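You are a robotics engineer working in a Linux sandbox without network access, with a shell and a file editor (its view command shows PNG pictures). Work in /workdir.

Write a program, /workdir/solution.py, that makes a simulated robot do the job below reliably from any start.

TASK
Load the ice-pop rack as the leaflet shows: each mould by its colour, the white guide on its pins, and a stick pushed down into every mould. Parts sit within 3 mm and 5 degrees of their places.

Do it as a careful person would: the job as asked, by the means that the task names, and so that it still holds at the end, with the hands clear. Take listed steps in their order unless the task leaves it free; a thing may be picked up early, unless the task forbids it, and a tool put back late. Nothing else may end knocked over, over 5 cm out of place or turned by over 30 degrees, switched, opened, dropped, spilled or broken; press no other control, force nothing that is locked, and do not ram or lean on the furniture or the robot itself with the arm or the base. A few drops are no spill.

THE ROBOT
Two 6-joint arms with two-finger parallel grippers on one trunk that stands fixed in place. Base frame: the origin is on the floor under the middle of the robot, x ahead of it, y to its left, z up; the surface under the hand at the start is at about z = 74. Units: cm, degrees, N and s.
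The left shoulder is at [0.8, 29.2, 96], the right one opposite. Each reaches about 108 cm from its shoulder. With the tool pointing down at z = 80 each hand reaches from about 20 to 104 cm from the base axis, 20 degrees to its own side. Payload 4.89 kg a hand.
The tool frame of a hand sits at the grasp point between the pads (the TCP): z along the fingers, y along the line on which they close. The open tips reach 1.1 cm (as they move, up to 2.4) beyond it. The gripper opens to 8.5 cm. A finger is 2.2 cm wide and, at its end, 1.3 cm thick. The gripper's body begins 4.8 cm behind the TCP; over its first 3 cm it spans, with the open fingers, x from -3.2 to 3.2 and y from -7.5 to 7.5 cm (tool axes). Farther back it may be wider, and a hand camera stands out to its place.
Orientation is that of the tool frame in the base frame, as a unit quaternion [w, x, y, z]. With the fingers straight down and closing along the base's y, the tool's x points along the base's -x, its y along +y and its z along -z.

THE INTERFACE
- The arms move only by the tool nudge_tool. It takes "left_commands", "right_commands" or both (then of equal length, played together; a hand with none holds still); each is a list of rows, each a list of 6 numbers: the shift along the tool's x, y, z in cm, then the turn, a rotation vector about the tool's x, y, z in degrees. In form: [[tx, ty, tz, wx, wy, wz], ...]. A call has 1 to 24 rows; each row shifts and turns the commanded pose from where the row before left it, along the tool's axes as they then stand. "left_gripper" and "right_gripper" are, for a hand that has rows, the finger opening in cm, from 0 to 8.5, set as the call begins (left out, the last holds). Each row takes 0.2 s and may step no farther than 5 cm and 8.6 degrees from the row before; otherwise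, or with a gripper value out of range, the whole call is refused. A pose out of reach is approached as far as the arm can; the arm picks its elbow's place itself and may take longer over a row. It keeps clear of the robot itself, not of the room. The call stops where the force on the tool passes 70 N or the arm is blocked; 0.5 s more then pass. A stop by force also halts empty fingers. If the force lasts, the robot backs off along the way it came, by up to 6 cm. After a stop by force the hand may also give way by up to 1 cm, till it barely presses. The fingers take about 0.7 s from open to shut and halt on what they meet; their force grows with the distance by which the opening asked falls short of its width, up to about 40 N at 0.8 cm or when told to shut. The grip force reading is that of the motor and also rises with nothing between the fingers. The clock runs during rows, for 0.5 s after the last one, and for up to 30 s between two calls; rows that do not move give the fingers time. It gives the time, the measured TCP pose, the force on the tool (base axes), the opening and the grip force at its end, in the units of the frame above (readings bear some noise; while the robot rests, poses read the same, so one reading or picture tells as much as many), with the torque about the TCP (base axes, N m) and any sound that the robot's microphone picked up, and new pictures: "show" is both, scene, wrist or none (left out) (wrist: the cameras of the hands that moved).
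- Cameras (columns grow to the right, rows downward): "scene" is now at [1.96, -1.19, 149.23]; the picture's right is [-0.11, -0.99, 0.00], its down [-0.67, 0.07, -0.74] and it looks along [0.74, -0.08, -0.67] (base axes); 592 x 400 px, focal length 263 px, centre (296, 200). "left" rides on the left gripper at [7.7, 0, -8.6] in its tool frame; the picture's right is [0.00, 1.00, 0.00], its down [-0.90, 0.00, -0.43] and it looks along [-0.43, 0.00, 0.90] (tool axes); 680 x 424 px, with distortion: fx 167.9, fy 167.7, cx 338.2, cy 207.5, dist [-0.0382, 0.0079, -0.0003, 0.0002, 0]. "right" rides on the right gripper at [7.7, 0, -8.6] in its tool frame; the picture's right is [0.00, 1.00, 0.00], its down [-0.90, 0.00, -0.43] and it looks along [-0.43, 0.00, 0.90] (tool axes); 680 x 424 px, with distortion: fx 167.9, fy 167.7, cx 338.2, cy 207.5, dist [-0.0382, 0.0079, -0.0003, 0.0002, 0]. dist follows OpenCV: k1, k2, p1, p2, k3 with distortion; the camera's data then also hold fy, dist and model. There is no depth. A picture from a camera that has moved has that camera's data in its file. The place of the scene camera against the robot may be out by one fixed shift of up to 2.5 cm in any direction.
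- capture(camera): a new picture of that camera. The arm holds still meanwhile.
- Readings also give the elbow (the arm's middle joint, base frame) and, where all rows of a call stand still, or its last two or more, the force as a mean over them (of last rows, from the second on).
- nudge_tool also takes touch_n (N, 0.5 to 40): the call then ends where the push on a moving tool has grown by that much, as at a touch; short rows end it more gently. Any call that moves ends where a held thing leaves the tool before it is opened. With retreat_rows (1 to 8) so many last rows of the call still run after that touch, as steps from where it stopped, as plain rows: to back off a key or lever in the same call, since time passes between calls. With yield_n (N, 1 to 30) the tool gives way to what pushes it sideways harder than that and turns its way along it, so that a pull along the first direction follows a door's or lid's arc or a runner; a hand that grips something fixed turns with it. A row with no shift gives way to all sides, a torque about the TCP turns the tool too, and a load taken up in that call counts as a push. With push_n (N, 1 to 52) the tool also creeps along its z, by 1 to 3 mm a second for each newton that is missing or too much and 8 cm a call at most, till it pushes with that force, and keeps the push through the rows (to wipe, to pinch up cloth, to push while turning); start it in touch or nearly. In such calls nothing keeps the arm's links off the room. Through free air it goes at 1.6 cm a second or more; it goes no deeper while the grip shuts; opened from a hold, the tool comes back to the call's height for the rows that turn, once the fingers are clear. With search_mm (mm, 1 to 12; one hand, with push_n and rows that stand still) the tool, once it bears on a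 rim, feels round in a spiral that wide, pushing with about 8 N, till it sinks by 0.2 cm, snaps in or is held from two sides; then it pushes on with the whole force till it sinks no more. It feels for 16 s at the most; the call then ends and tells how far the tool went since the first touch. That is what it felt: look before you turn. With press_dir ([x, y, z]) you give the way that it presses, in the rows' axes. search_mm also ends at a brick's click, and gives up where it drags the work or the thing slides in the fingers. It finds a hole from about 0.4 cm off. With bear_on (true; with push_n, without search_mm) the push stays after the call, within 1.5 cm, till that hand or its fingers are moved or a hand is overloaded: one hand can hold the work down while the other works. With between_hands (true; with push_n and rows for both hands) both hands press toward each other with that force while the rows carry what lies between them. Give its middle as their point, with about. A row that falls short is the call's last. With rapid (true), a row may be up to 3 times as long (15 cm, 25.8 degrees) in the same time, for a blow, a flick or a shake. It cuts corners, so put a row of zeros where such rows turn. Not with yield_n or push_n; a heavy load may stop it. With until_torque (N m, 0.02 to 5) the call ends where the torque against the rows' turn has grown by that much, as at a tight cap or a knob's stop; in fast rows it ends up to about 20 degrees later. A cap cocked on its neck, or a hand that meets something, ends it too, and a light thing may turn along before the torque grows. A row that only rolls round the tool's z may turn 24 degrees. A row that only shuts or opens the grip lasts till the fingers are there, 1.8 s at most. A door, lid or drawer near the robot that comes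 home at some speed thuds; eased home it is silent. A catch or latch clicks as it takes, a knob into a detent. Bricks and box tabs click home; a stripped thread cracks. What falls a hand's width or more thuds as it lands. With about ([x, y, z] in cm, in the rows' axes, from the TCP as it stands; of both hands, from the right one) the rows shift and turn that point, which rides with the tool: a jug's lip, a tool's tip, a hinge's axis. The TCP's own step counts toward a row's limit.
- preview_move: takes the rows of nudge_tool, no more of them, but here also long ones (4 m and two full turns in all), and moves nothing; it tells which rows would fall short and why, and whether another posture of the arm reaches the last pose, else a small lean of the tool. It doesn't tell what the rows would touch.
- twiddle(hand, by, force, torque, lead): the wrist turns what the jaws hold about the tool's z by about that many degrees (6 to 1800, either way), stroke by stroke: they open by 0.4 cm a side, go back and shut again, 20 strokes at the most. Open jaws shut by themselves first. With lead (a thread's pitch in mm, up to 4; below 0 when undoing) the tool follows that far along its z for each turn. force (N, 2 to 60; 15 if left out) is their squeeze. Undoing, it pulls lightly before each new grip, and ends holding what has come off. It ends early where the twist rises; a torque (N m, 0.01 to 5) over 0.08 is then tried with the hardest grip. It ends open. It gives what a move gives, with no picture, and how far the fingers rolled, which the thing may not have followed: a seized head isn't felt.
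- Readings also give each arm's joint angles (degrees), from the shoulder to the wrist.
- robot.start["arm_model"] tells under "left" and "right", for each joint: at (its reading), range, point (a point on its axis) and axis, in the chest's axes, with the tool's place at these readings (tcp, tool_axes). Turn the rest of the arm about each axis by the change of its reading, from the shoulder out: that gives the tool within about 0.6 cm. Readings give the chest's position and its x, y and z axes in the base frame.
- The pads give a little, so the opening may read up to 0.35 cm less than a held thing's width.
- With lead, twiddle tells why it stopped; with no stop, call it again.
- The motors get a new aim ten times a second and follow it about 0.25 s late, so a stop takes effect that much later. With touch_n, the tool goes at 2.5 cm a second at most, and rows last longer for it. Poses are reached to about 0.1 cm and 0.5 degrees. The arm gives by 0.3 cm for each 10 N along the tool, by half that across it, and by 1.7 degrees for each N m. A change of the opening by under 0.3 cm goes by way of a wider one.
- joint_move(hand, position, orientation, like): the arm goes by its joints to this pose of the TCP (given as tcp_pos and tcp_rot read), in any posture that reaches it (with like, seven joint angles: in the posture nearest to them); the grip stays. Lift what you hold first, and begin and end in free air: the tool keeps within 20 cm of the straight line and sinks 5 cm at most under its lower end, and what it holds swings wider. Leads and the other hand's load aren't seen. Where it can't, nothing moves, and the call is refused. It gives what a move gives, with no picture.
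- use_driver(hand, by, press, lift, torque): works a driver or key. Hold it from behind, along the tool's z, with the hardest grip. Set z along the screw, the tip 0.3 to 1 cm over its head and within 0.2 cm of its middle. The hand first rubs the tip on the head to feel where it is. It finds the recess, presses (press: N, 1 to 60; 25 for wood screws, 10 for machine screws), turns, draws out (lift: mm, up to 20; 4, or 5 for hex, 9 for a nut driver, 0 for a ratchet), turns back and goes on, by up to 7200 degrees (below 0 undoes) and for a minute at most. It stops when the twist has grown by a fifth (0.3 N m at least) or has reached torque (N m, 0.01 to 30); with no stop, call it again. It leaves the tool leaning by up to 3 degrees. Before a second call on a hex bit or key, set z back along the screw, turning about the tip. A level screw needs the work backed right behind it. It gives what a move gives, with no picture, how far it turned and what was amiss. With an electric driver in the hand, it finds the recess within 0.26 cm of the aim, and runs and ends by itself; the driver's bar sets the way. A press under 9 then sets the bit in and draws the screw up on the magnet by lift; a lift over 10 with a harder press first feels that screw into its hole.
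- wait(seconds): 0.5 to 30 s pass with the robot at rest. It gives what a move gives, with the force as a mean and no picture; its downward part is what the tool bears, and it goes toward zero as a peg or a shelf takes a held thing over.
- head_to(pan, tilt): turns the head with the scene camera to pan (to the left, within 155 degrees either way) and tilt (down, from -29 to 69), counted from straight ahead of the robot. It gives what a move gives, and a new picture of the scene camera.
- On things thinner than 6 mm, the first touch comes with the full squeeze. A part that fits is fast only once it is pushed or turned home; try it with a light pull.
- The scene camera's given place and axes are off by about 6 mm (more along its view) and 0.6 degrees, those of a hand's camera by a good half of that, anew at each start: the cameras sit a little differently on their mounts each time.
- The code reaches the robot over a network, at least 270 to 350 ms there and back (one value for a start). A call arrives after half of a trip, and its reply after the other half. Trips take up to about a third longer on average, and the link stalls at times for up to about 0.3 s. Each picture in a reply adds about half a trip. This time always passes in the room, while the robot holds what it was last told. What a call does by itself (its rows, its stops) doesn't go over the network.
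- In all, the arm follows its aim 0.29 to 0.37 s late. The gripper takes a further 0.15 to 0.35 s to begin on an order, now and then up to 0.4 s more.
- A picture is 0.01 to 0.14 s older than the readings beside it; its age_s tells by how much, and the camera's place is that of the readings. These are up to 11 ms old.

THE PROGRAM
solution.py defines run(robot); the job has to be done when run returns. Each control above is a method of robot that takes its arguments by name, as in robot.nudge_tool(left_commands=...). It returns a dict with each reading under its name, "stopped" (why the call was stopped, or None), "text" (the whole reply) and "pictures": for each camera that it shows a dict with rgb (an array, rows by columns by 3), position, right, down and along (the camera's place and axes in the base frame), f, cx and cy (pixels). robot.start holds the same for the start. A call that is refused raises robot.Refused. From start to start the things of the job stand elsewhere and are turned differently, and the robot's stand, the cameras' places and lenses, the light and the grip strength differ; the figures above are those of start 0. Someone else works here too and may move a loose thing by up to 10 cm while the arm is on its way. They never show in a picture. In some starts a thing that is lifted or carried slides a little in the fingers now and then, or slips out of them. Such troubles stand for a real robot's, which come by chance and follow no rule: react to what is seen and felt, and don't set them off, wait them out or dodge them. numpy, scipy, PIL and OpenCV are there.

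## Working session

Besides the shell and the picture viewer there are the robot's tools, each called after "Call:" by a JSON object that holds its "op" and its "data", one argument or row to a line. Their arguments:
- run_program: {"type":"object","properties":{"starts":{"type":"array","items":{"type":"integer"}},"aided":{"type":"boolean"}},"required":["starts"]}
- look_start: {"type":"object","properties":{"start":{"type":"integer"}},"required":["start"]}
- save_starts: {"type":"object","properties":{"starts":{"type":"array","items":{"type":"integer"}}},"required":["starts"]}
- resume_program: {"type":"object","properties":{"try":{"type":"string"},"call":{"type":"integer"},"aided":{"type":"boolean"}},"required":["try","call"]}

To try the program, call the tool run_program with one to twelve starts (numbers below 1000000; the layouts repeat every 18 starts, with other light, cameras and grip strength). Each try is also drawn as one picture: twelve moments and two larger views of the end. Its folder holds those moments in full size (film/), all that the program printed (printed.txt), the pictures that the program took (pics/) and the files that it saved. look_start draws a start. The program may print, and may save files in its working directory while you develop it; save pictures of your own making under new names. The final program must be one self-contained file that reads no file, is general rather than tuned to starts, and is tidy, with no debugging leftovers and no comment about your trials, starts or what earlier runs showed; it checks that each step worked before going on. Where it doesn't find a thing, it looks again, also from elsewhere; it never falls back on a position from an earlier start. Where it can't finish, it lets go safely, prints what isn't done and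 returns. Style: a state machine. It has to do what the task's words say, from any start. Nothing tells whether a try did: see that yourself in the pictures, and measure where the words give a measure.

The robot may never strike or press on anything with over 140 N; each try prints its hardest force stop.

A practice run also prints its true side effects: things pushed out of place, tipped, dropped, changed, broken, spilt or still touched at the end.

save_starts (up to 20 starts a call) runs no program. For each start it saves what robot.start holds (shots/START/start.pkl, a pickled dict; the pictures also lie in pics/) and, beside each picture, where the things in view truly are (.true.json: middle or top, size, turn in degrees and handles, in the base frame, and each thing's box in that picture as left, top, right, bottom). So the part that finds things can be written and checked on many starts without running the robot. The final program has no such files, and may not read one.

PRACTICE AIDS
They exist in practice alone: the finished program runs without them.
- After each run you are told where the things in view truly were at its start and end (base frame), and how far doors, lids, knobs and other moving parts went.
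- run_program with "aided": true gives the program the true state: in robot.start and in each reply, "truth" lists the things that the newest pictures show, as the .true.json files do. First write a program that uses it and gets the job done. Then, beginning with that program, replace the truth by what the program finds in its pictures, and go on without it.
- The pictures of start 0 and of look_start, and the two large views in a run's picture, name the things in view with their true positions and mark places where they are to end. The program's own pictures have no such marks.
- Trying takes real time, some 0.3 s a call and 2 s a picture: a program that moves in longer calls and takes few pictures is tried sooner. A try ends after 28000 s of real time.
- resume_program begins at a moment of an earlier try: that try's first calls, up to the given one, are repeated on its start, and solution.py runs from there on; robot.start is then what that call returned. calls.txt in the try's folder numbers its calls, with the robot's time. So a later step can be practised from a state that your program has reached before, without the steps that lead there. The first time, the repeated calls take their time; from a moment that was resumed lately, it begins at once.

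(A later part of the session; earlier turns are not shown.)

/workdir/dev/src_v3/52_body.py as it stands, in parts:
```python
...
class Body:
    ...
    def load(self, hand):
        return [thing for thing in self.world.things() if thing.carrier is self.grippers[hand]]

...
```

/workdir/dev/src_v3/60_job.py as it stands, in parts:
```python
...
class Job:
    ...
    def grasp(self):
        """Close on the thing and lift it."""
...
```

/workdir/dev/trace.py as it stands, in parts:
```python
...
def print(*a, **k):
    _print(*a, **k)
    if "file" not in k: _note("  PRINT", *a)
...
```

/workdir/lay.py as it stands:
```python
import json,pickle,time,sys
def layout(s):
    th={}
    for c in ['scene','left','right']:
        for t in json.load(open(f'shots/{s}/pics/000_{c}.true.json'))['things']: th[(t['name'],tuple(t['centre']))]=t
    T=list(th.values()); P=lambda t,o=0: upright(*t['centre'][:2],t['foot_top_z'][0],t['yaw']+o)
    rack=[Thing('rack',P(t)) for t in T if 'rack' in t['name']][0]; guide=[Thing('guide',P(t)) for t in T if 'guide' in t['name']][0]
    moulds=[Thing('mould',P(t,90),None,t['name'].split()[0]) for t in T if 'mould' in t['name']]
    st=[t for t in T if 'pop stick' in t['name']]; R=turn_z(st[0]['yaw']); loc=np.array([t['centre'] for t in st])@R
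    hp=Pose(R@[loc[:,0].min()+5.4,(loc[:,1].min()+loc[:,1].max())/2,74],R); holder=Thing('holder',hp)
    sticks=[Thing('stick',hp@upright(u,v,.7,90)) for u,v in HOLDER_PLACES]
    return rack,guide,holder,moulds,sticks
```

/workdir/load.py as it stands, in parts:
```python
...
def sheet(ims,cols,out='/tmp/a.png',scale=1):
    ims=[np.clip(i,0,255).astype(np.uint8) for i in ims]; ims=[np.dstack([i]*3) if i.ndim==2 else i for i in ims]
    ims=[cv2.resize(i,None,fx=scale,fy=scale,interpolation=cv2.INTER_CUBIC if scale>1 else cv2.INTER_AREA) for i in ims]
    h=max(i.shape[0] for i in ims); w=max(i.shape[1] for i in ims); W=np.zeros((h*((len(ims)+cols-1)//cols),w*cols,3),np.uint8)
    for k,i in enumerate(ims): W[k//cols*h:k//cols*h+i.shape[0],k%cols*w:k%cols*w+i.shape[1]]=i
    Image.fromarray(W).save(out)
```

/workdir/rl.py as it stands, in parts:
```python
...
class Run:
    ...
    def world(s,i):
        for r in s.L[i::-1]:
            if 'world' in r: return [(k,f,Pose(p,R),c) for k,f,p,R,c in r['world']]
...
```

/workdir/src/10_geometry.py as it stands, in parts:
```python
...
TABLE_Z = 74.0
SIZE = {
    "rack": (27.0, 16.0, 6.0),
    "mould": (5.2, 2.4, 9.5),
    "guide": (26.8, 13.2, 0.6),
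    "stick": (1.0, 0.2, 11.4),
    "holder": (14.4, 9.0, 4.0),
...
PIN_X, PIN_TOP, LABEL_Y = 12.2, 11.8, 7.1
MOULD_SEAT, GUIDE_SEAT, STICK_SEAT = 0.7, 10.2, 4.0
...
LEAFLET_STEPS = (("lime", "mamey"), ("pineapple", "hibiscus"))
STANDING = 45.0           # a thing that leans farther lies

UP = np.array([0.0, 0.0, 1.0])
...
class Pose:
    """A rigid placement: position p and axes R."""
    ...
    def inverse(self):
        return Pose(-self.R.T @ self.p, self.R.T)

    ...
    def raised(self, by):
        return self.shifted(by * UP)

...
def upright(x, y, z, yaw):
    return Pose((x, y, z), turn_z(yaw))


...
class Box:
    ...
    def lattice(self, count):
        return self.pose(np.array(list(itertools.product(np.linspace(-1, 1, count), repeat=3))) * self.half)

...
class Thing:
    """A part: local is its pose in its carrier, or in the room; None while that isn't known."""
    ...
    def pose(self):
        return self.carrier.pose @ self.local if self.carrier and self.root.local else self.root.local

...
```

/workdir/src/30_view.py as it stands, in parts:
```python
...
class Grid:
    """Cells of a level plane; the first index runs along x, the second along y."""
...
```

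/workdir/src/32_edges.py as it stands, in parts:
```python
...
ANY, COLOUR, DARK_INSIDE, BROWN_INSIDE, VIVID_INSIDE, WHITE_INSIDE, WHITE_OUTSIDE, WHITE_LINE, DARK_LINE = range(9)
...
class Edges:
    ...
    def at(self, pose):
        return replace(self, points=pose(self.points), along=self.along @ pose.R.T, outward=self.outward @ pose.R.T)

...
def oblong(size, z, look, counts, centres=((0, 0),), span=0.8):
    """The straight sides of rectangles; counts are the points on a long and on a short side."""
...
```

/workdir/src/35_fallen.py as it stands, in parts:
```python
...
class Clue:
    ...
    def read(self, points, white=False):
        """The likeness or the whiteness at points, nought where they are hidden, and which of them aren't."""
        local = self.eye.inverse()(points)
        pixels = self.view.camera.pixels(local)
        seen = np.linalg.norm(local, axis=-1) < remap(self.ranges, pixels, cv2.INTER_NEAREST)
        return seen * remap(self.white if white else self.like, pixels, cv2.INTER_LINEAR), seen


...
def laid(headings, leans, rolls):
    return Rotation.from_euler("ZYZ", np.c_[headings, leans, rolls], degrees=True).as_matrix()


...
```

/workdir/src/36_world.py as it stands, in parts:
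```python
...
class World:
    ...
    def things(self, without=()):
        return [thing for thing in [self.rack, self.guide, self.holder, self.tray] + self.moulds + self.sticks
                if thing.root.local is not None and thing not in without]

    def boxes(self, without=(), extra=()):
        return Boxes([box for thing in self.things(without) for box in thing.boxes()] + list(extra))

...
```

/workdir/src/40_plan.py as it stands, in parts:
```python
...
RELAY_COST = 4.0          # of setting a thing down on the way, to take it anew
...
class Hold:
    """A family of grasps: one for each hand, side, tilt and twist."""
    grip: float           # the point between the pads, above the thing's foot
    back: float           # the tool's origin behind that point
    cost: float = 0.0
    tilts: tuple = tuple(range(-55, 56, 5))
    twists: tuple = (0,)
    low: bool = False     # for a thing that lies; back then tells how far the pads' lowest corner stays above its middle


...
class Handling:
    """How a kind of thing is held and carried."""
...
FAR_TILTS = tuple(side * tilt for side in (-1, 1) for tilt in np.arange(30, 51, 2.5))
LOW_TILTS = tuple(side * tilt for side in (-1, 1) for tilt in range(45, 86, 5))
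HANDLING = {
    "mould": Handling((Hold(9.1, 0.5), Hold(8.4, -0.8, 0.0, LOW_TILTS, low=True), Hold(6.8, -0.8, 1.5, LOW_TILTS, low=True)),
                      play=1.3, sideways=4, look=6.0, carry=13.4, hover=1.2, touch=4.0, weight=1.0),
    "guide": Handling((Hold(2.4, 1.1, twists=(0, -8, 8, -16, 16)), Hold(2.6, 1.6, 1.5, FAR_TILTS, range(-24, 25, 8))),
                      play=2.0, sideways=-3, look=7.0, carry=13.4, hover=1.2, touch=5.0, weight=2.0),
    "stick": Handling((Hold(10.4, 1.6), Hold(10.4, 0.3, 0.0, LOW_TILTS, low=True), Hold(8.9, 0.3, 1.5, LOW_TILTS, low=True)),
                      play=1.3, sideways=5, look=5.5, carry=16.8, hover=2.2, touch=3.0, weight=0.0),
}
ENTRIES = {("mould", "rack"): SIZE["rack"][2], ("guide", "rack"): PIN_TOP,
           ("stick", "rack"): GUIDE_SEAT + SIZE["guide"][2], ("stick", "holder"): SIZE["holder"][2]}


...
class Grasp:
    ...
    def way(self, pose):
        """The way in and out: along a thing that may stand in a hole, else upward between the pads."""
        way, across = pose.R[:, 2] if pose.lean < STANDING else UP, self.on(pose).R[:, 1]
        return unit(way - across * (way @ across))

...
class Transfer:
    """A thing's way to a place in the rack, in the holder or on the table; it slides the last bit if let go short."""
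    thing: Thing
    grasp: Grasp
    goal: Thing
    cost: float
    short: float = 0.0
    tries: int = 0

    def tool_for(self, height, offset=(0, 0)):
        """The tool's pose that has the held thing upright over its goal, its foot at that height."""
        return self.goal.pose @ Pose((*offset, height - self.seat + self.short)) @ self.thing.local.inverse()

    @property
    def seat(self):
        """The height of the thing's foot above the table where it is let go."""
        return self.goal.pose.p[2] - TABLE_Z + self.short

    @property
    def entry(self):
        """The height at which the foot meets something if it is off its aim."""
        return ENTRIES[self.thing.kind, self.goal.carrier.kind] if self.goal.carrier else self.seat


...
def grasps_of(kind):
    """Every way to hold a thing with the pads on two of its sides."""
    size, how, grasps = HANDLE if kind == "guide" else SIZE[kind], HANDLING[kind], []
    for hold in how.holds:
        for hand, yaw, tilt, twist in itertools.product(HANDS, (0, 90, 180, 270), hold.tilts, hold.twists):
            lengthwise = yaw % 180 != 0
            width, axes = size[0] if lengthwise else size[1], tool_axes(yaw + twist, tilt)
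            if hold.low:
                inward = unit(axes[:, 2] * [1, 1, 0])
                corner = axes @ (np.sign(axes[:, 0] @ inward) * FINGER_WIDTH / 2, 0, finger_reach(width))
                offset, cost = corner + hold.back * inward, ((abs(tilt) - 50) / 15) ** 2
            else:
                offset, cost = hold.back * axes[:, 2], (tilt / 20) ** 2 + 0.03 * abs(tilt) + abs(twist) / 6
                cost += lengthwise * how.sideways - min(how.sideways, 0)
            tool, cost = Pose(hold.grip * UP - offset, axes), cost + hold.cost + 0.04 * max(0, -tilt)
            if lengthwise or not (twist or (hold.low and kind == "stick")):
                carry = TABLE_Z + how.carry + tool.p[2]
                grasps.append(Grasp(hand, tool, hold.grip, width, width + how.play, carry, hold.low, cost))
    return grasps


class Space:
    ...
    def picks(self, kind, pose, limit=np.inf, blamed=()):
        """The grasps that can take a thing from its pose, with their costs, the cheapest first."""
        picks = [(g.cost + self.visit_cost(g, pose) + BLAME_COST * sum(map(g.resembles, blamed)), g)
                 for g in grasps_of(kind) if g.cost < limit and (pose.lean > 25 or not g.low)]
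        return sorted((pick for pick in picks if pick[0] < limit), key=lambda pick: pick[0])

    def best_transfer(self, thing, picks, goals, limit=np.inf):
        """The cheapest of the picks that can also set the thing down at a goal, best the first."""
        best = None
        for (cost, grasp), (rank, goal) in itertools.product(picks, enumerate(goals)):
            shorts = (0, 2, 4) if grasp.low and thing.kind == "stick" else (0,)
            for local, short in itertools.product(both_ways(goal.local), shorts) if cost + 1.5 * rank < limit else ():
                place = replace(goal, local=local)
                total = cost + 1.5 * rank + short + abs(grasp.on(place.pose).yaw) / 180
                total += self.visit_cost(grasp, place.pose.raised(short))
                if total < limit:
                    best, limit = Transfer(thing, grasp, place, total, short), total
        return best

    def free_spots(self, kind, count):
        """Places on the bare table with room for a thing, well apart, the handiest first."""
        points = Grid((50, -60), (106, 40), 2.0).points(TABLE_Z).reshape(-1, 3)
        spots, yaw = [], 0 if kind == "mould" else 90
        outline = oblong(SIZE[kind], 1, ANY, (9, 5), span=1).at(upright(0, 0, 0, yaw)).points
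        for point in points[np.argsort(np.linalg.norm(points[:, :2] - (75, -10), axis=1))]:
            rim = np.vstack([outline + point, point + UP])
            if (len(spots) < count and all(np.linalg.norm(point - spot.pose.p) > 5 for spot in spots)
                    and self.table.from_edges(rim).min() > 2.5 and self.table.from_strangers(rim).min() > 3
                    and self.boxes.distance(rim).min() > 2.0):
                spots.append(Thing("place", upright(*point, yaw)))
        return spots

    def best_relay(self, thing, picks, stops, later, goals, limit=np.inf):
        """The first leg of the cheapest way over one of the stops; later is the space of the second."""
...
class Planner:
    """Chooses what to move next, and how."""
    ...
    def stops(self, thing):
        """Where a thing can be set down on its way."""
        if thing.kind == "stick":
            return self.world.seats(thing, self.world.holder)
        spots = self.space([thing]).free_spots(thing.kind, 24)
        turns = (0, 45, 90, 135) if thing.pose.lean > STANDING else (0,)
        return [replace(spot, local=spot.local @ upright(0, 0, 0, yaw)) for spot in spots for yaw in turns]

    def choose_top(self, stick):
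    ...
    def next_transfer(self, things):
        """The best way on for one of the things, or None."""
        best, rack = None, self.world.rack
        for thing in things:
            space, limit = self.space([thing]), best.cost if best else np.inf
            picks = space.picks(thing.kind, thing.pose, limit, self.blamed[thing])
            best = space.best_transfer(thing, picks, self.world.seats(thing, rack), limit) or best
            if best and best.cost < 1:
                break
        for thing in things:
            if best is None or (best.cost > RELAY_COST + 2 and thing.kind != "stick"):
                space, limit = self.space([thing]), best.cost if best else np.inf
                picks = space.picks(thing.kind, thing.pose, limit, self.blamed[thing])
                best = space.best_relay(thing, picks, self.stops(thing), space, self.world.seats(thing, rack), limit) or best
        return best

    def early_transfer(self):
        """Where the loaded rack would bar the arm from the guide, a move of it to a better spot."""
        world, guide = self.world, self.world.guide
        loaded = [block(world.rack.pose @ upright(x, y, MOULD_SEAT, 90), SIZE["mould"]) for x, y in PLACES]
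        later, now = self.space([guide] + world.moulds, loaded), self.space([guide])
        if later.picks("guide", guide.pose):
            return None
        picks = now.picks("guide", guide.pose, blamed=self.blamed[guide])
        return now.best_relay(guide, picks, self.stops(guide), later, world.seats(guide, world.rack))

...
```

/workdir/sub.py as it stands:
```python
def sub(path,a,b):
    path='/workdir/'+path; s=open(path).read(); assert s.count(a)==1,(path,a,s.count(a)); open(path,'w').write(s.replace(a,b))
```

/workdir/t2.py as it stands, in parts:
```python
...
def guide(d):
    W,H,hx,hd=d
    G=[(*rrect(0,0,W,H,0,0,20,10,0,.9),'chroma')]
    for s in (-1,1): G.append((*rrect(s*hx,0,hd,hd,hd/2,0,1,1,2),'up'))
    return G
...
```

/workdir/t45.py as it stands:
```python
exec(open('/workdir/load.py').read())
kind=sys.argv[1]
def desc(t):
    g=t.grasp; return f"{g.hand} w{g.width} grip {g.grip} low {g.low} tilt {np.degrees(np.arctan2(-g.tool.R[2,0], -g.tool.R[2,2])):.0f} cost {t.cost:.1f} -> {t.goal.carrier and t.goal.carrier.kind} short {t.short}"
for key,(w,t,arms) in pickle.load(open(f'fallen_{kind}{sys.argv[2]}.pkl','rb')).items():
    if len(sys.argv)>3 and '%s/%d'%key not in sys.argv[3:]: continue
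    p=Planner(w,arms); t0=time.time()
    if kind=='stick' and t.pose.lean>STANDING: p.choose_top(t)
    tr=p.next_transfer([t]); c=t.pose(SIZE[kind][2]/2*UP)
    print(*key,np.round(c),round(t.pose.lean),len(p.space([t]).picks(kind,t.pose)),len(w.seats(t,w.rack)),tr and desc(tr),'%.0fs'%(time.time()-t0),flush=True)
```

```bash
cd /workdir && cat src/32_edges.py; cat tplan2.py
```

```text
# ---------------------------------------------------------------------------------- edges

ANY, COLOUR, DARK_INSIDE, BROWN_INSIDE, VIVID_INSIDE, WHITE_INSIDE, WHITE_OUTSIDE, WHITE_LINE, DARK_LINE = range(9)


@dataclass
class Edges:
    """Points on a thing's edges, with the edge's direction, its outward side and its look.

    A point shows while the cosine of its outward side to the eye's bearing is within facing.
    """
    points: np.ndarray
    along: np.ndarray
    outward: np.ndarray
    looks: np.ndarray
    facing: np.ndarray

    def __add__(self, other):
        return Edges(*(np.concatenate(pair) for pair in zip(vars(self).values(), vars(other).values())))

    def at(self, pose):
        return replace(self, points=pose(self.points), along=self.along @ pose.R.T, outward=self.outward @ pose.R.T)

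    def only(self, least, most):
        """These edges as part of an outline, which depends on where it is seen from."""
        return replace(self, facing=np.tile([least, most], (len(self.points), 1)))


def level_edges(points, outward, centres, z, look):
    points = np.array([[x + a, y + b, z] for x, y in centres for a, b in points])
    outward = unit(np.tile(np.c_[outward, np.zeros(len(outward))], (len(centres), 1)))
    return Edges(points, np.cross(outward, UP), outward, np.full(len(points), look), None).only(-2, 2)


def oblong(size, z, look, counts, centres=((0, 0),), span=0.8):
    """The straight sides of rectangles; counts are the points on a long and on a short side."""
    points, outward = [], []
    for axis, side in itertools.product((0, 1), (-1, 1)):
        for t in np.linspace(-span, span, counts[axis]) if counts[axis] > 1 else [0] * counts[axis]:
            points.append(np.roll([t, side], axis) * np.array(size[:2]) / 2)
            outward.append(np.roll([0, side], axis))
    return level_edges(points, outward, centres, z, look)


def oval(size, z, look, count, centres=((0, 0),), power=2):
    """Ellipses or, with a higher power, their squarer kin; the points are evenly spread."""
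    angles, half = np.linspace(0, 2 * np.pi, 400), np.array(size[:2]) / 2
    circle = np.c_[np.cos(angles), np.sin(angles)]
    curve = circle / (np.abs(circle) ** power).sum(1, keepdims=True) ** (1 / power)
    way = np.r_[0, np.linalg.norm(np.diff(curve * half, axis=0), axis=1).cumsum()]
    curve = curve[np.searchsorted(way, np.arange(count) * way[-1] / count)]
    return level_edges(curve * half, np.sign(curve) * np.abs(curve) ** (power - 1) / half, centres, z, look)


def block_outline(size, look):
    """The outline of a block, as seen from above."""
    return (oblong(size, size[2], look, (22, 14), span=0.92).only(-1, -0.02)
            + oblong(size, 0, look, (22, 14), span=0.92).only(0.02, 1))


MOUNT_SPREAD = (0.25, 0.25, 0.45, 0.4, 0.4, 0.4)
LABELS = tuple(itertools.product(COLUMNS, (-LABEL_Y, LABEL_Y)))
TOP = {"rack": 5.97, "mould": 9.5, "guide": 0.6, "holder": 2.5, "tray": 2.5}
BLOCKS = ("holder", "tray")
SOCKET = (1.55, 0.75)
RIM = oval((5.07, 2.27), TOP["mould"], WHITE_LINE, 32, power=4)
RIM_CLOSE_UP = (oval((4.86, 2.06), 9.52, WHITE_OUTSIDE, 48, power=4)
                + oval(SIZE["mould"], RIM_FOOT, WHITE_INSIDE, 48, power=4).only(0.5, 1)
                + oblong(SOCKET, 9.33, DARK_INSIDE, (0, 4), span=0.5))
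EDGES = {
    "rack": (oblong((2.42, 5.07), TOP["rack"], ANY, (2, 4), PLACES, 0.6)
             + oblong((4.4, 1.58), TOP["rack"], COLOUR, (4, 1), LABELS, 0.7)
             + oblong(SIZE["rack"], TOP["rack"], ANY, (0, 10), span=0.9)),
    "mould": RIM + oblong(SOCKET, 9.33, DARK_INSIDE, (3, 2), span=0.5),
    "guide": (oblong(SIZE["guide"], TOP["guide"], WHITE_INSIDE, (24, 14), span=0.92)
              + oblong((0, 1.2), 0.35, DARK_INSIDE, (1, 0), PLACES) + oblong((0, 1.2), 0.35, DARK_LINE, (0, 2), PLACES, 0.4)),
    "holder": block_outline(SIZE["holder"], BROWN_INSIDE),
    "tray": block_outline(SIZE["tray"], COLOUR),
}
CLOSE_EDGES = {**EDGES, "mould": RIM_CLOSE_UP}
HELD_EDGES = {**EDGES, "mould": RIM_CLOSE_UP + oval(MOULD_FOOT, 0, VIVID_INSIDE, 72, power=4).only(0.5, 1)}


@dataclass
class Sighting:
    """Where a view shows points of a thing's edges, as lines through pixels.

    runs tells along which of the thing's axes each edge runs; sought counts those in view by axis.
    """
    view: View
    points: np.ndarray
    pixels: np.ndarray
    normals: np.ndarray
    runs: np.ndarray
    sought: np.ndarray

    def linearise(self, pose):
        """The misses in pixels, and their slopes by the thing's pose and by the camera's."""
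        relative = self.view.eye.inverse() @ pose
        local = relative(self.points)
        probes = self.view.camera.pixels(local + 0.01 * np.eye(4, 3, -1)[:, None])
        misses = ((probes - self.pixels) * self.normals).sum(2)
        by_local = (misses[1:] - misses[0]).T / 0.01
        by_point = by_local @ relative.R
        return (misses[0], np.c_[by_point, np.radians(np.cross(self.points, by_point))],
                -np.c_[by_local, np.radians(np.cross(local, by_local))])


def edge_responses(profiles):
    """For colour profiles across edges, with four samples to a pixel: how much each look fits."""
    slope = 4 * ndimage.gaussian_filter1d(profiles, 2.5, axis=1, order=1)
    whiteness = profiles[..., 1:].min(2)
    whitening = 6 * ndimage.gaussian_filter1d(whiteness, 2.5, axis=1, order=1)
    strength = np.linalg.norm(slope, axis=2)
    browning = ndimage.gaussian_filter1d(np.log((profiles[..., 0] + 10) / (profiles[..., 1] + 10)), 8, axis=1, order=1)
    return np.stack([
        strength,
        np.linalg.norm(slope - slope.mean(2, keepdims=True), axis=2),
        slope.sum(2) / 1.7,
        np.clip(-200 * browning - 0.3, 0, 1) * (strength + np.maximum((slope / (profiles + 20)) @ (-130, 150, 0), 0)),
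        -500 * ndimage.gaussian_filter1d(np.ptp(profiles, axis=2) / (profiles.max(2) + 30), 2.5, axis=1, order=1),
        -whitening,
        whitening,
        -40 * ndimage.gaussian_filter1d(whiteness, 3.5, axis=1, order=2),
        40 * ndimage.gaussian_filter1d(profiles.mean(2), 4.5, axis=1, order=2),
    ])


def sight(view, edges, pose, reach, boxes=None):
    """Seek each edge that should be in view, up to reach (cm) from where the pose has it."""
    placed = edges.at(pose)
    pixels = view.project(placed.points)
    along = unit(view.project(placed.points + 0.01 * placed.along) - pixels)
    normals = along[:, ::-1] * [-1, 1]
    scale = ((view.project(placed.points + 0.01 * placed.outward) - pixels) * normals).sum(1) / 0.01
    normals *= np.where(scale < 0, -1, 1)[:, None]
    limits = np.clip(reach * np.abs(scale), 1.2, 12)
    offsets = np.arange(-4 * math.ceil(limits.max() + 2), 4 * math.ceil(limits.max() + 2) + 1) / 4
    lines = pixels[:, None] + offsets[:, None] * normals[:, None]
    profiles = sum(view.colours(lines + side * along[:, None]) for side in (-0.8, 0, 0.8)) / 3
    index = np.arange(len(pixels))
    response = edge_responses(profiles)[edges.looks, index]
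    before, here, after = response[:, :-2], response[:, 1:-1], response[:, 2:]
    nearness = np.abs(offsets[1:-1]) / limits[:, None]
    peaks = (here >= before) & (here > after) & (nearness <= 1) & view.clear(lines)[:, 1:-1]
    merit = np.where(peaks, here * (1 - 0.4 * nearness ** 2), 0)
    best = merit.argmax(1)
    a, b, c = before[index, best], here[index, best], after[index, best]
    found = offsets[best + 1] + (a - c) / np.minimum(a - 2 * b + c, -1e-6) / 8
    facing = (unit((pose.inverse()(view.eye.p) - edges.points) * [1, 1, 0]) * edges.outward).sum(1)
    sought = (view.sees(placed.points, boxes) & (np.abs(scale) > 2.0)
              & (facing >= edges.facing[:, 0]) & (facing <= edges.facing[:, 1]))
    good, runs = sought & (merit[index, best] > 5), np.eye(3)[np.abs(edges.along).argmax(1)]
    pixels += found[:, None] * normals
    return Sighting(view, edges.points[good], pixels[good], normals[good], runs[good], runs[sought].sum(0))


@dataclass
class Fit:
    """A pose to be fitted to edges. It may leave its start by about spread, about the pivot."""
    edges: Edges
    start: Pose
    spread: tuple
    boxes: Boxes = None
    pivot: np.ndarray = field(default_factory=lambda: np.zeros(3))
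    change: np.ndarray = field(default_factory=lambda: np.zeros(6))
    sought: int = 0
    support: float = 0.0

    @property
    def pose(self):
        return self.start.varied(self.change, self.pivot)

    def slopes(self, by_pose):
        return np.c_[by_pose[:, :3], by_pose[:, 3:] - np.radians(np.cross(self.pivot, by_pose[:, :3]))]

    def rate(self, sightings):
        """The support is the share of the edges that are found, less where those of one direction fail."""
        sought = sum((s.sought for s in sightings), np.zeros(3))
        found = sum(((np.abs(s.linearise(self.pose)[0]) < 0.9) @ s.runs for s in sightings), np.zeros(3))
        self.sought = int(sought.sum())
        share = found.sum() / max(self.sought, 1)
        self.support = float(min(share, 2 * ((found + 3 * share) / (sought + 3)).min()))


def adjust(fits, views, reach, cameras=(), rounds=5):
    """Fit poses, and the mounts of the given cameras, to the edges that the views show."""
    unknowns = [fit.change for fit in fits] + [camera.error for camera in cameras]
    spread = np.concatenate([fit.spread for fit in fits] + [MOUNT_SPREAD] * len(cameras))
    stiffness = 1 / np.maximum(spread, 1e-4) ** 2
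    for width in np.geomspace(reach, 0.12, rounds):
        sightings = [(k, sight(view, fit.edges, fit.pose, width, fit.boxes))
                     for k, fit in enumerate(fits) for view in views]
        for _ in range(3):
            matrix, pull = np.diag(stiffness), stiffness * np.concatenate(unknowns)
            for k, sighting in sightings:
                misses, by_pose, by_camera = sighting.linearise(fits[k].pose)
                slopes, index = fits[k].slopes(by_pose), 6 * k + np.arange(6)
                if sighting.view.camera in cameras:
                    slopes = np.c_[slopes, by_camera]
                    index = np.r_[index, 6 * (len(fits) + cameras.index(sighting.view.camera)) + np.arange(6)]
                weighted = slopes.T * 2 / (1 + (misses / (0.25 + 2 * width)) ** 2)
                matrix[np.ix_(index, index)] += weighted @ slopes
                pull[index] += weighted @ misses
            for unknown, step in zip(unknowns, np.linalg.solve(matrix, pull).reshape(-1, 6)):
                unknown -= step
    for k, fit in enumerate(fits):
        fit.rate([sighting for index, sighting in sightings if index == k])


# ------------------------------------------------------------------------- finding things

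def hsv(colours):
    """Hue in degrees from -180 to 180, saturation and value."""
    values = cv2.cvtColor(np.float32(colours).reshape(-1, 1, 3) / 255, cv2.COLOR_RGB2HSV).reshape(colours.shape)
    return wrap(values[..., 0]), values[..., 1], values[..., 2]


def tint(kind, image):
    """A measure that is greater by 1 or more inside the top of such a thing than round it."""
    if kind == "mould":
        return -np.log(image.sum(2) + 40) / 0.35
    hue, saturation, value = hsv(image)
    if kind == "holder":
        return 1.0 * ((hue > 6) & (hue < 28) & (saturation > 0.45) & (value < 0.75))
    if kind == "tray":
        return 1.0 * ((hue < -120) & (saturation > 0.25))
    return 2.5 * ((saturation < 0.25) & (value > 0.4))


def edge_field(image):
    """The image's edges as doubled directions, of length 1 at the most."""
    slope = (cv2.Sobel(image, -1, 0, 1) + 1j * cv2.Sobel(image, -1, 1, 0)) / 8
    return ndimage.gaussian_filter((slope ** 2).sum(2) / ((np.abs(slope) ** 2).sum(2) + 6.0 ** 2), 0.7)


def stencil(grid, points, values):
    """The transform of values that are spread at points round the origin, for correlating."""
    image = np.zeros((len(grid.xs), len(grid.ys)), np.complex64)
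    np.add.at(image, tuple(np.round(points[:, :2] / grid.cell).astype(int).T), values)
    return np.conj(fft.fft2(image)) / len(points)


def scan(kind, views, grid, foot):
    """How well the top of that kind of thing fits the views, for each yaw and cell."""
    points, size = grid.points(foot + TOP[kind]), np.array(SIZE[kind][:2])
    layers = []
    for view in views:
        pixels = view.project(points)
        image, clear = cv2.GaussianBlur(view.colours(pixels), (0, 0), 0.7), view.clear(pixels)
        seen = cv2.blur(clear.astype(np.float32), (round(size[1] / grid.cell),) * 2)
        layers.append((fft.fft2(np.complex64(edge_field(image) * clear)), fft.fft2(np.float32(tint(kind, image))),
                       np.float32(np.minimum(view.sharpness(points), 7)) * seen ** 2))
    if kind == "mould":
        edges, yaws = RIM, np.arange(0, 180, 15)
        rings = [oval(ring, 0, ANY, 24) for ring in ((0.9, 0.2), (3.4, 1.6))]
    else:
        edges, yaws = EDGES[kind], np.arange(0, 180, 6 if kind in BLOCKS else 3)
        rings = [oblong(ring, 0, ANY, (30, 20)) for ring in (size - 1.5, size + 4)]
    slack = np.ones((2 * round(0.5 / grid.cell) + 1,) * 2, np.uint8)
    scores = np.zeros((len(yaws),) + points.shape[:2], np.float32)
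    for k, yaw in enumerate(yaws):
        placed, inner, outer = (e.at(upright(0, 0, 0, yaw)) for e in [edges] + rings)
        outline = stencil(grid, placed.points, (placed.outward @ [1, 1j, 0]) ** 2)
        contrast = stencil(grid, inner.points, 1) - stencil(grid, outer.points, 1)
        for lines, tints, weight in layers:
            score = np.clip(fft.ifft2(tints * contrast).real, 0, 1)
            if kind not in BLOCKS:
                score *= np.maximum(fft.ifft2(lines * outline).real, 0)
            scores[k] += weight * (0.8 * cv2.dilate(score, slack) + 0.2 * score)
    return yaws, scores / (sum(layer[2] for layer in layers) + 2)


def candidates(kind, views, middle, radius, foot, count):
    """The likeliest poses of that kind of thing near a point, best first."""
    cell = 0.2 if kind == "mould" else 1 / 3
    half = [cell * fft.next_fast_len(round(2 * (r + SIZE[kind][0] / 2) / cell)) / 2 for r in radius]
    grid = Grid(np.subtract(middle[:2], half), np.add(middle[:2], half) - cell / 2, cell)
    yaws, scores = scan(kind, views, grid, foot)
    best = scores.max(0) * (np.abs(grid.xs - middle[0]) <= radius[0])[:, None] * (np.abs(grid.ys - middle[1]) <= radius[1])
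    found = []
    while len(found) < count and best.max() > 0.1:
        i, j = np.unravel_index(best.argmax(), best.shape)
        found.append(upright(grid.xs[i], grid.ys[j], foot, yaws[scores[:, i, j].argmax()]))
        best[np.hypot(grid.xs[:, None] - grid.xs[i], grid.ys - grid.ys[j]) < 2.4] = 0
    return found
import sys; args=sys.argv[1:]; sys.argv=sys.argv[:1]
exec(open('tplan.py').read().replace("__name__=='__main__'","False")); exec(open('rl.py').read())
import os
RUN={k:'011_start%d'%k for k in (0,1,7,9,10,11)}|{k:'012_start%d'%k for k in (2,3,4,5,6,8,12,13,14,15,16,17)}
def surveyed(s):
    R=Run(RUN[s]); i=next(i for i,r in enumerate(R.L) if 'world' in r); w=mkworld(R,i); vs=[R.view(j) for j in R.pics() if j<=i]
    w.read_colours(vs); w.table=Table(vs,w.things()); w.views=vs; return w
def plan(s,kinds='mgs'):
    w=surveyed(s); P=Planner(w,arms); t0=time.time(); out=[]; t=P.early_transfer(); at=dict(PARKING)
    while w.steps_left():
        t=t or P.next_transfer(w.steps_left()[0])
        if t is None: out.append('NONE '+w.steps_left()[0][0].name); break
        g=t.grasp; a=g.over(t.thing.pose); b=g.over(t.goal.pose)
        r1=P.space().route(g.hand,at[g.hand],a,hand_balls(g.opening)); load=np.vstack([x.balls() for x in t.thing.boxes(g.tool.inverse())])
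        r2=P.space([t.thing]).route(g.hand,a,b,np.vstack([hand_balls(g.width),load])); at[g.hand]=b
        if t.cost>float(os.environ.get('C',7.5)) or not r1 or not r2 or t.thing.kind=='guide' or not t.goal.carrier: out.append(desc(t)+f'[{len(r1) if r1 else None},{len(r2) if r2 else None}]')
        t.thing.put(t.goal.pose,t.goal.carrier); t=None
    print(s,' '.join(out),round(time.time()-t0,1),flush=True)
if __name__=='__main__':
    for s in map(int,args): plan(s)
```

```bash
cd /workdir && cp -r src dev/src_v4
cat > /tmp/e1.py <<'EOF'
exec(open('/workdir/sub.py').read())
P='src/40_plan.py'
sub(P,'''    low: bool = False     # for a thing that lies; back then tells how far the pads' lowest corner stays above its middle
''','''    low: bool = False     # for a thing that lies: back is the height of the pads' lowest corner over its middle
''')
sub(P,'''LOW_TILTS = tuple(side * tilt for side in (-1, 1) for tilt in range(45, 86, 5))
HANDLING = {
    "mould": Handling((Hold(9.1, 0.5), Hold(8.4, -0.8, 0.0, LOW_TILTS, low=True), Hold(6.8, -0.8, 1.5, LOW_TILTS, low=True)),
''','''LOW_TILTS = tuple(side * tilt for side in (-1, 1) for tilt in (*range(40, 80, 5), *range(80, 141, 10)))


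def low_holds(back, grips):
    return tuple(Hold(grip, back, 1.5 * rank, LOW_TILTS, low=True) for rank, grip in enumerate(grips))


HANDLING = {
    "mould": Handling((Hold(9.1, 0.5), *low_holds(-0.8, (8.4, 6.8, 4.5, 2.0))),
''')
sub(P,'''    "stick": Handling((Hold(10.4, 1.6), Hold(10.4, 0.3, 0.0, LOW_TILTS, low=True), Hold(8.9, 0.3, 1.5, LOW_TILTS, low=True)),
''','''    "stick": Handling((Hold(10.4, 1.6), *low_holds(0.3, (10.4, 8.9, 7.3, 5.7))),
''')
sub(P,'''ENTRIES = {("mould", "rack"): SIZE["rack"][2], ("guide", "rack"): PIN_TOP,
           ("stick", "rack"): GUIDE_SEAT + SIZE["guide"][2], ("stick", "holder"): SIZE["holder"][2]}
''','''ENTRIES = {"mould": SIZE["rack"][2], "guide": PIN_TOP, "stick": GUIDE_SEAT + SIZE["guide"][2]}
''')
sub(P,'''    """A thing's way to a place in the rack, in the holder or on the table; it slides the last bit if let go short."""''',
'''    """A thing's way to a place in the rack or on the table; it slides the last bit if let go short."""''')
sub(P,'''        """The tool's pose that has the held thing upright over its goal, its foot at that height."""
        return self.goal.pose @ Pose((*offset, height - self.seat + self.short)) @ self.thing.local.inverse()
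''','''        """The tool's pose that has the held thing over its goal, its foot at that height."""
        over = (self.goal.pose @ Pose((*offset, 0))).raised(height - self.seat + self.short)
        return over @ self.thing.local.inverse()
''')
sub(P,'''        return ENTRIES[self.thing.kind, self.goal.carrier.kind] if self.goal.carrier else self.seat
''','''        return ENTRIES[self.thing.kind] if self.goal.carrier else self.seat

    @property
    def ends_lying(self):
        return self.goal.carrier is None and (self.thing.kind == "stick" or self.goal.pose.lean > STANDING)
''')
sub(P,'''((abs(tilt) - 50) / 15) ** 2''','''abs(abs(tilt) - 50) / 12''')
sub(P,'''(pose.lean > 25 or not g.low)''','''(pose.lean > ASKEW or not g.low)''')
sub(P,'''            shorts = (0, 2, 4) if grasp.low and thing.kind == "stick" else (0,)''','''            shorts = (0, 2, 4) if grasp.low and thing.kind == "stick" and goal.carrier else (0,)''')
sub(P,'''    def free_spots(self, kind, count):
        """Places on the bare table with room for a thing, well apart, the handiest first."""
        points = Grid((50, -60), (106, 40), 2.0).points(TABLE_Z).reshape(-1, 3)
        spots, yaw = [], 0 if kind == "mould" else 90
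        outline = oblong(SIZE[kind], 1, ANY, (9, 5), span=1).at(upright(0, 0, 0, yaw)).points
''','''    def free_spots(self, size, count, yaw=0):
        """Places on the bare table with room for a thing of that size, well apart, the handiest first."""
        points = Grid((50, -60), (106, 40), 2.0).points(TABLE_Z).reshape(-1, 3)
        spots, outline = [], oblong(size, 1, ANY, (9, 5), span=1).at(upright(0, 0, 0, yaw)).points
''')
sub(P,'''        """Where a thing can be set down on its way."""
        if thing.kind == "stick":
            return self.world.seats(thing, self.world.holder)
        spots = self.space([thing]).free_spots(thing.kind, 24)
        turns = (0, 45, 90, 135) if thing.pose.lean > STANDING else (0,)
        return [replace(spot, local=spot.local @ upright(0, 0, 0, yaw)) for spot in spots for yaw in turns]
''','''        """Where a thing can be stood on the table."""
        return self.space([thing]).free_spots(SIZE[thing.kind], 24, 90 * (thing.kind == "guide"))

    def beds(self, thing):
        """Where a thing can be laid flat on the table, each way round."""
        _, thickness, length = SIZE[thing.kind]
        flat = [Pose(thickness / 2 * UP, axes) @ Pose(-length / 2 * UP)
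                for axes in laid(np.arange(0, 360, 45), [90] * 8, [90] * 8)]
        spots = self.space([thing]).free_spots((length, length), 5)
        return [Thing("place", spot.pose @ pose) for spot in spots for pose in flat]
''')
sub(P,'''        for thing in things:
            if best is None or (best.cost > RELAY_COST + 2 and thing.kind != "stick"):
                space, limit = self.space([thing]), best.cost if best else np.inf
                picks = space.picks(thing.kind, thing.pose, limit, self.blamed[thing])
                best = space.best_relay(thing, picks, self.stops(thing), space, self.world.seats(thing, rack), limit) or best
        return best
''','''        for thing in things:
            if thing.kind != "stick" and (best is None or best.cost > RELAY_COST + 2):
                best = self._relay(thing, self.stops(thing), best.cost if best else np.inf) or best
        for thing in things:
            if best is None and thing.kind != "guide":
                best = self._relay(thing, self.beds(thing), np.inf)
        return best

    def _relay(self, thing, stops, limit):
        space, seats = self.space([thing]), self.world.seats(thing, self.world.rack)
        picks = space.picks(thing.kind, thing.pose, limit, self.blamed[thing])
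        return space.best_relay(thing, picks, stops, space, seats, limit)
''')
sub(P,'''        if later.picks("guide", guide.pose):''','''        if guide.pose is None or later.picks("guide", guide.pose):''')
sub('src/10_geometry.py','''STANDING = 45.0           # a thing that leans farther lies
''','''ASKEW, STANDING = 20.0, 45.0      # a thing that leans farther is astray, and lies
''')
EOF
python3 /tmp/e1.py && cat load.py && export OMP_NUM_THREADS=1 && (timeout 550 python3 t45.py mould 0 > /tmp/m0.txt 2>&1 & timeout 550 python3 t45.py mould 1 > /tmp/m1.txt 2>&1; wait; cat /tmp/m0.txt /tmp/m1.txt)
```

```text
import glob,pickle,json,time,sys
for _f in sorted(glob.glob('/workdir/src/*.py')): exec(compile(open(_f).read(),_f,'exec'))
exec(open('/workdir/lay.py').read())
from PIL import Image
np.set_printoptions(precision=2,suppress=True,linewidth=170)
def tool_of(r,h):
    w,x,y,z=r[h+'_tcp_rot']; return Pose(r[h+'_tcp_pos'],Rotation.from_quat([x,y,z,w]).as_matrix())
def load_views(path):
    cams={}; out=[]
    for i,r in enumerate(pickle.load(open(path,'rb'))):
        for h,p in (r.get('pictures') or {}).items():
            if h=='scene': continue
            cams.setdefault(h,Camera(p)); v=View(p,cams[h],tool_of(r,h),r[h+'_opening']); v.tag=r.get('tag','start'); v.hand=h; v.i=i; v.truth=r.get('truth'); out.append(v)
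    return out,cams
def sheet(ims,cols,out='/tmp/a.png',scale=1):
    ims=[np.clip(i,0,255).astype(np.uint8) for i in ims]; ims=[np.dstack([i]*3) if i.ndim==2 else i for i in ims]
    ims=[cv2.resize(i,None,fx=scale,fy=scale,interpolation=cv2.INTER_CUBIC if scale>1 else cv2.INTER_AREA) for i in ims]
    h=max(i.shape[0] for i in ims); w=max(i.shape[1] for i in ims); W=np.zeros((h*((len(ims)+cols-1)//cols),w*cols,3),np.uint8)
    for k,i in enumerate(ims): W[k//cols*h:k//cols*h+i.shape[0],k%cols*w:k%cols*w+i.shape[1]]=i
    Image.fromarray(W).save(out)
66 504 [72. -8. 78.] 92 14 1 right w5.2 grip 2.0 low True tilt 40 cost 11.6 -> None short 0 4s
68 53 [79. 15. 75.] 90 11 2 None 3s
68 94 [95.  0. 79.] 90 3 1 None 2s
70 516 [72. -5. 81.] 90 174 1 left w5.2 grip 8.4 low True tilt 50 cost 6.1 -> None short 0 5s
72 199 [ 92. -13.  77.] 90 30 2 None 3s
72 305 [78. 12. 78.] 91 162 1 right w5.2 grip 8.4 low True tilt 50 cost 6.4 -> None short 0 3s
76 70 [99. 12. 75.] 91 0 1 None 1s
76 159 [103.  20.  75.] 94 0 1 None 1s
82 440 [102. -19.  76.] 92 0 2 None 1s
67 37 [71. -9. 81.] 89 41 2 right w5.2 grip 2.0 low True tilt 65 cost 12.7 -> None short 0 13s
67 477 [ 70. -10.  81.] 90 30 2 right w5.2 grip 2.0 low True tilt 75 cost 13.5 -> None short 0 11s
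67 878 [83.  4. 78.] 59 50 2 left w2.4 grip 8.4 low True tilt 65 cost 4.4 -> rack short 0 2s
67 918 [ 70. -24.  83.] 62 152 2 right w5.2 grip 8.4 low True tilt 40 cost 2.9 -> rack short 0 2s
67 1016 [ 71. -23.  84.] 32 266 2 right w2.4 grip 9.1 low False tilt -0 cost 0.0 -> rack short 0 3s
69 178 [ 64. -31.  75.] 87 0 1 None 1s
71 34 [81.  5. 80.] 74 74 2 right w5.2 grip 8.4 low True tilt 50 cost 1.1 -> rack short 0 2s
71 89 [66. 24. 75.] 89 128 1 left w5.2 grip 8.4 low True tilt 50 cost 5.6 -> None short 0 3s
74 57 [ 73. -14.  81.] 89 0 1 None 3s
74 381 [74. 27. 75.] 91 119 1 left w5.2 grip 8.4 low True tilt 50 cost 17.4 -> None short 0 4s
74 419 [ 80. -19.  83.] 36 110 2 right w5.2 grip 8.4 low True tilt 40 cost 3.4 -> rack short 0 2s
74 445 [ 80. -21.  80.] 17 31 2 right w5.2 grip 9.1 low False tilt -0 cost 4.5 -> rack short 0 0s
79 35 [71.  1. 81.] 90 96 2 right w5.2 grip 8.4 low True tilt -50 cost 4.9 -> rack short 0 2s
79 271 [68. -4. 80.] 15 83 2 left w2.4 grip 9.1 low False tilt -0 cost 0.0 -> rack short 0 1s
79 293 [ 69. -10.  81.] 90 177 2 right w5.2 grip 8.4 low True tilt 60 cost 6.7 -> None short 0 4s
79 900 [65.  6. 85.] 89 212 2 left w5.2 grip 8.4 low True tilt 40 cost 3.8 -> rack short 0 2s
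83 83 [ 79. -13.  76.] 89 0 1 None 2s
83 124 [72. -7. 76.] 88 0 2 None 3s
```

```bash
cd /workdir && cat > t46.py <<'EOF'
exec(open('/workdir/load.py').read())
import matplotlib
EOF
python3 -c "import matplotlib" 2>&1 | tail -1
cat > t46.py <<'EOF'
exec(open('/workdir/load.py').read())
kind=sys.argv[1]; D={}
for k in '01': D.update(pickle.load(open(f'fallen_{kind}{k}.pkl','rb')))
def topmap(w,t,p,z=4):
    g=w.table.grid; P=g.points(TABLE_Z)
    im=np.zeros(P.shape[:2]+(3,),np.uint8); im[w.table._from_edges>0]=(120,100,70); im[w.table._from_strangers==0]=(90,0,90)
    im=cv2.resize(im,None,fx=2,fy=2,interpolation=cv2.INTER_NEAREST)
    px=lambda q:np.int32((np.asarray(q)[...,1::-1]-g.low[::-1])/g.cell*2)
    for x in w.things():
        for b in x.boxes(): cv2.polylines(im,[cv2.convexHull(px(b.lattice(2)))],True,(255,0,0) if x is t else (255,255,255))
    cv2.circle(im,tuple(px(t.pose(SIZE[kind][2]*UP))),3,(255,255,0),-1)
    for s in p.space([t]).free_spots((SIZE[kind][2],)*2,5): cv2.circle(im,tuple(px(s.pose.p)),3,(0,255,0),-1)
    return im[::-1,::-1][50:-30,40:-80].copy()
ims=[]
for key in sys.argv[2:]:
    w,t,arms=D[tuple(map(int,key.split('/')))]; p=Planner(w,arms)
    im=topmap(w,t,p); cv2.putText(im,key,(5,15),0,.5,(255,255,255)); ims.append(im)
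    print(key,len(p.beds(t)),len(p.stops(t)))
sheet(ims,3)
EOF
python3 t46.py mould 68/53 68/94 72/199 76/70 76/159 82/440 69/178 74/57 83/83 83/124
```

```text
ModuleNotFoundError: No module named 'matplotlib'Traceback (most recent call last):
  File "/workdir/t46.py", line 16, in <module>
    w,t,arms=D[tuple(map(int,key.split('/')))]; p=Planner(w,arms)
             ~^^^^^^^^^^^^^^^^^^^^^^^^^^^^^^^^
KeyError: (68, 53)
```

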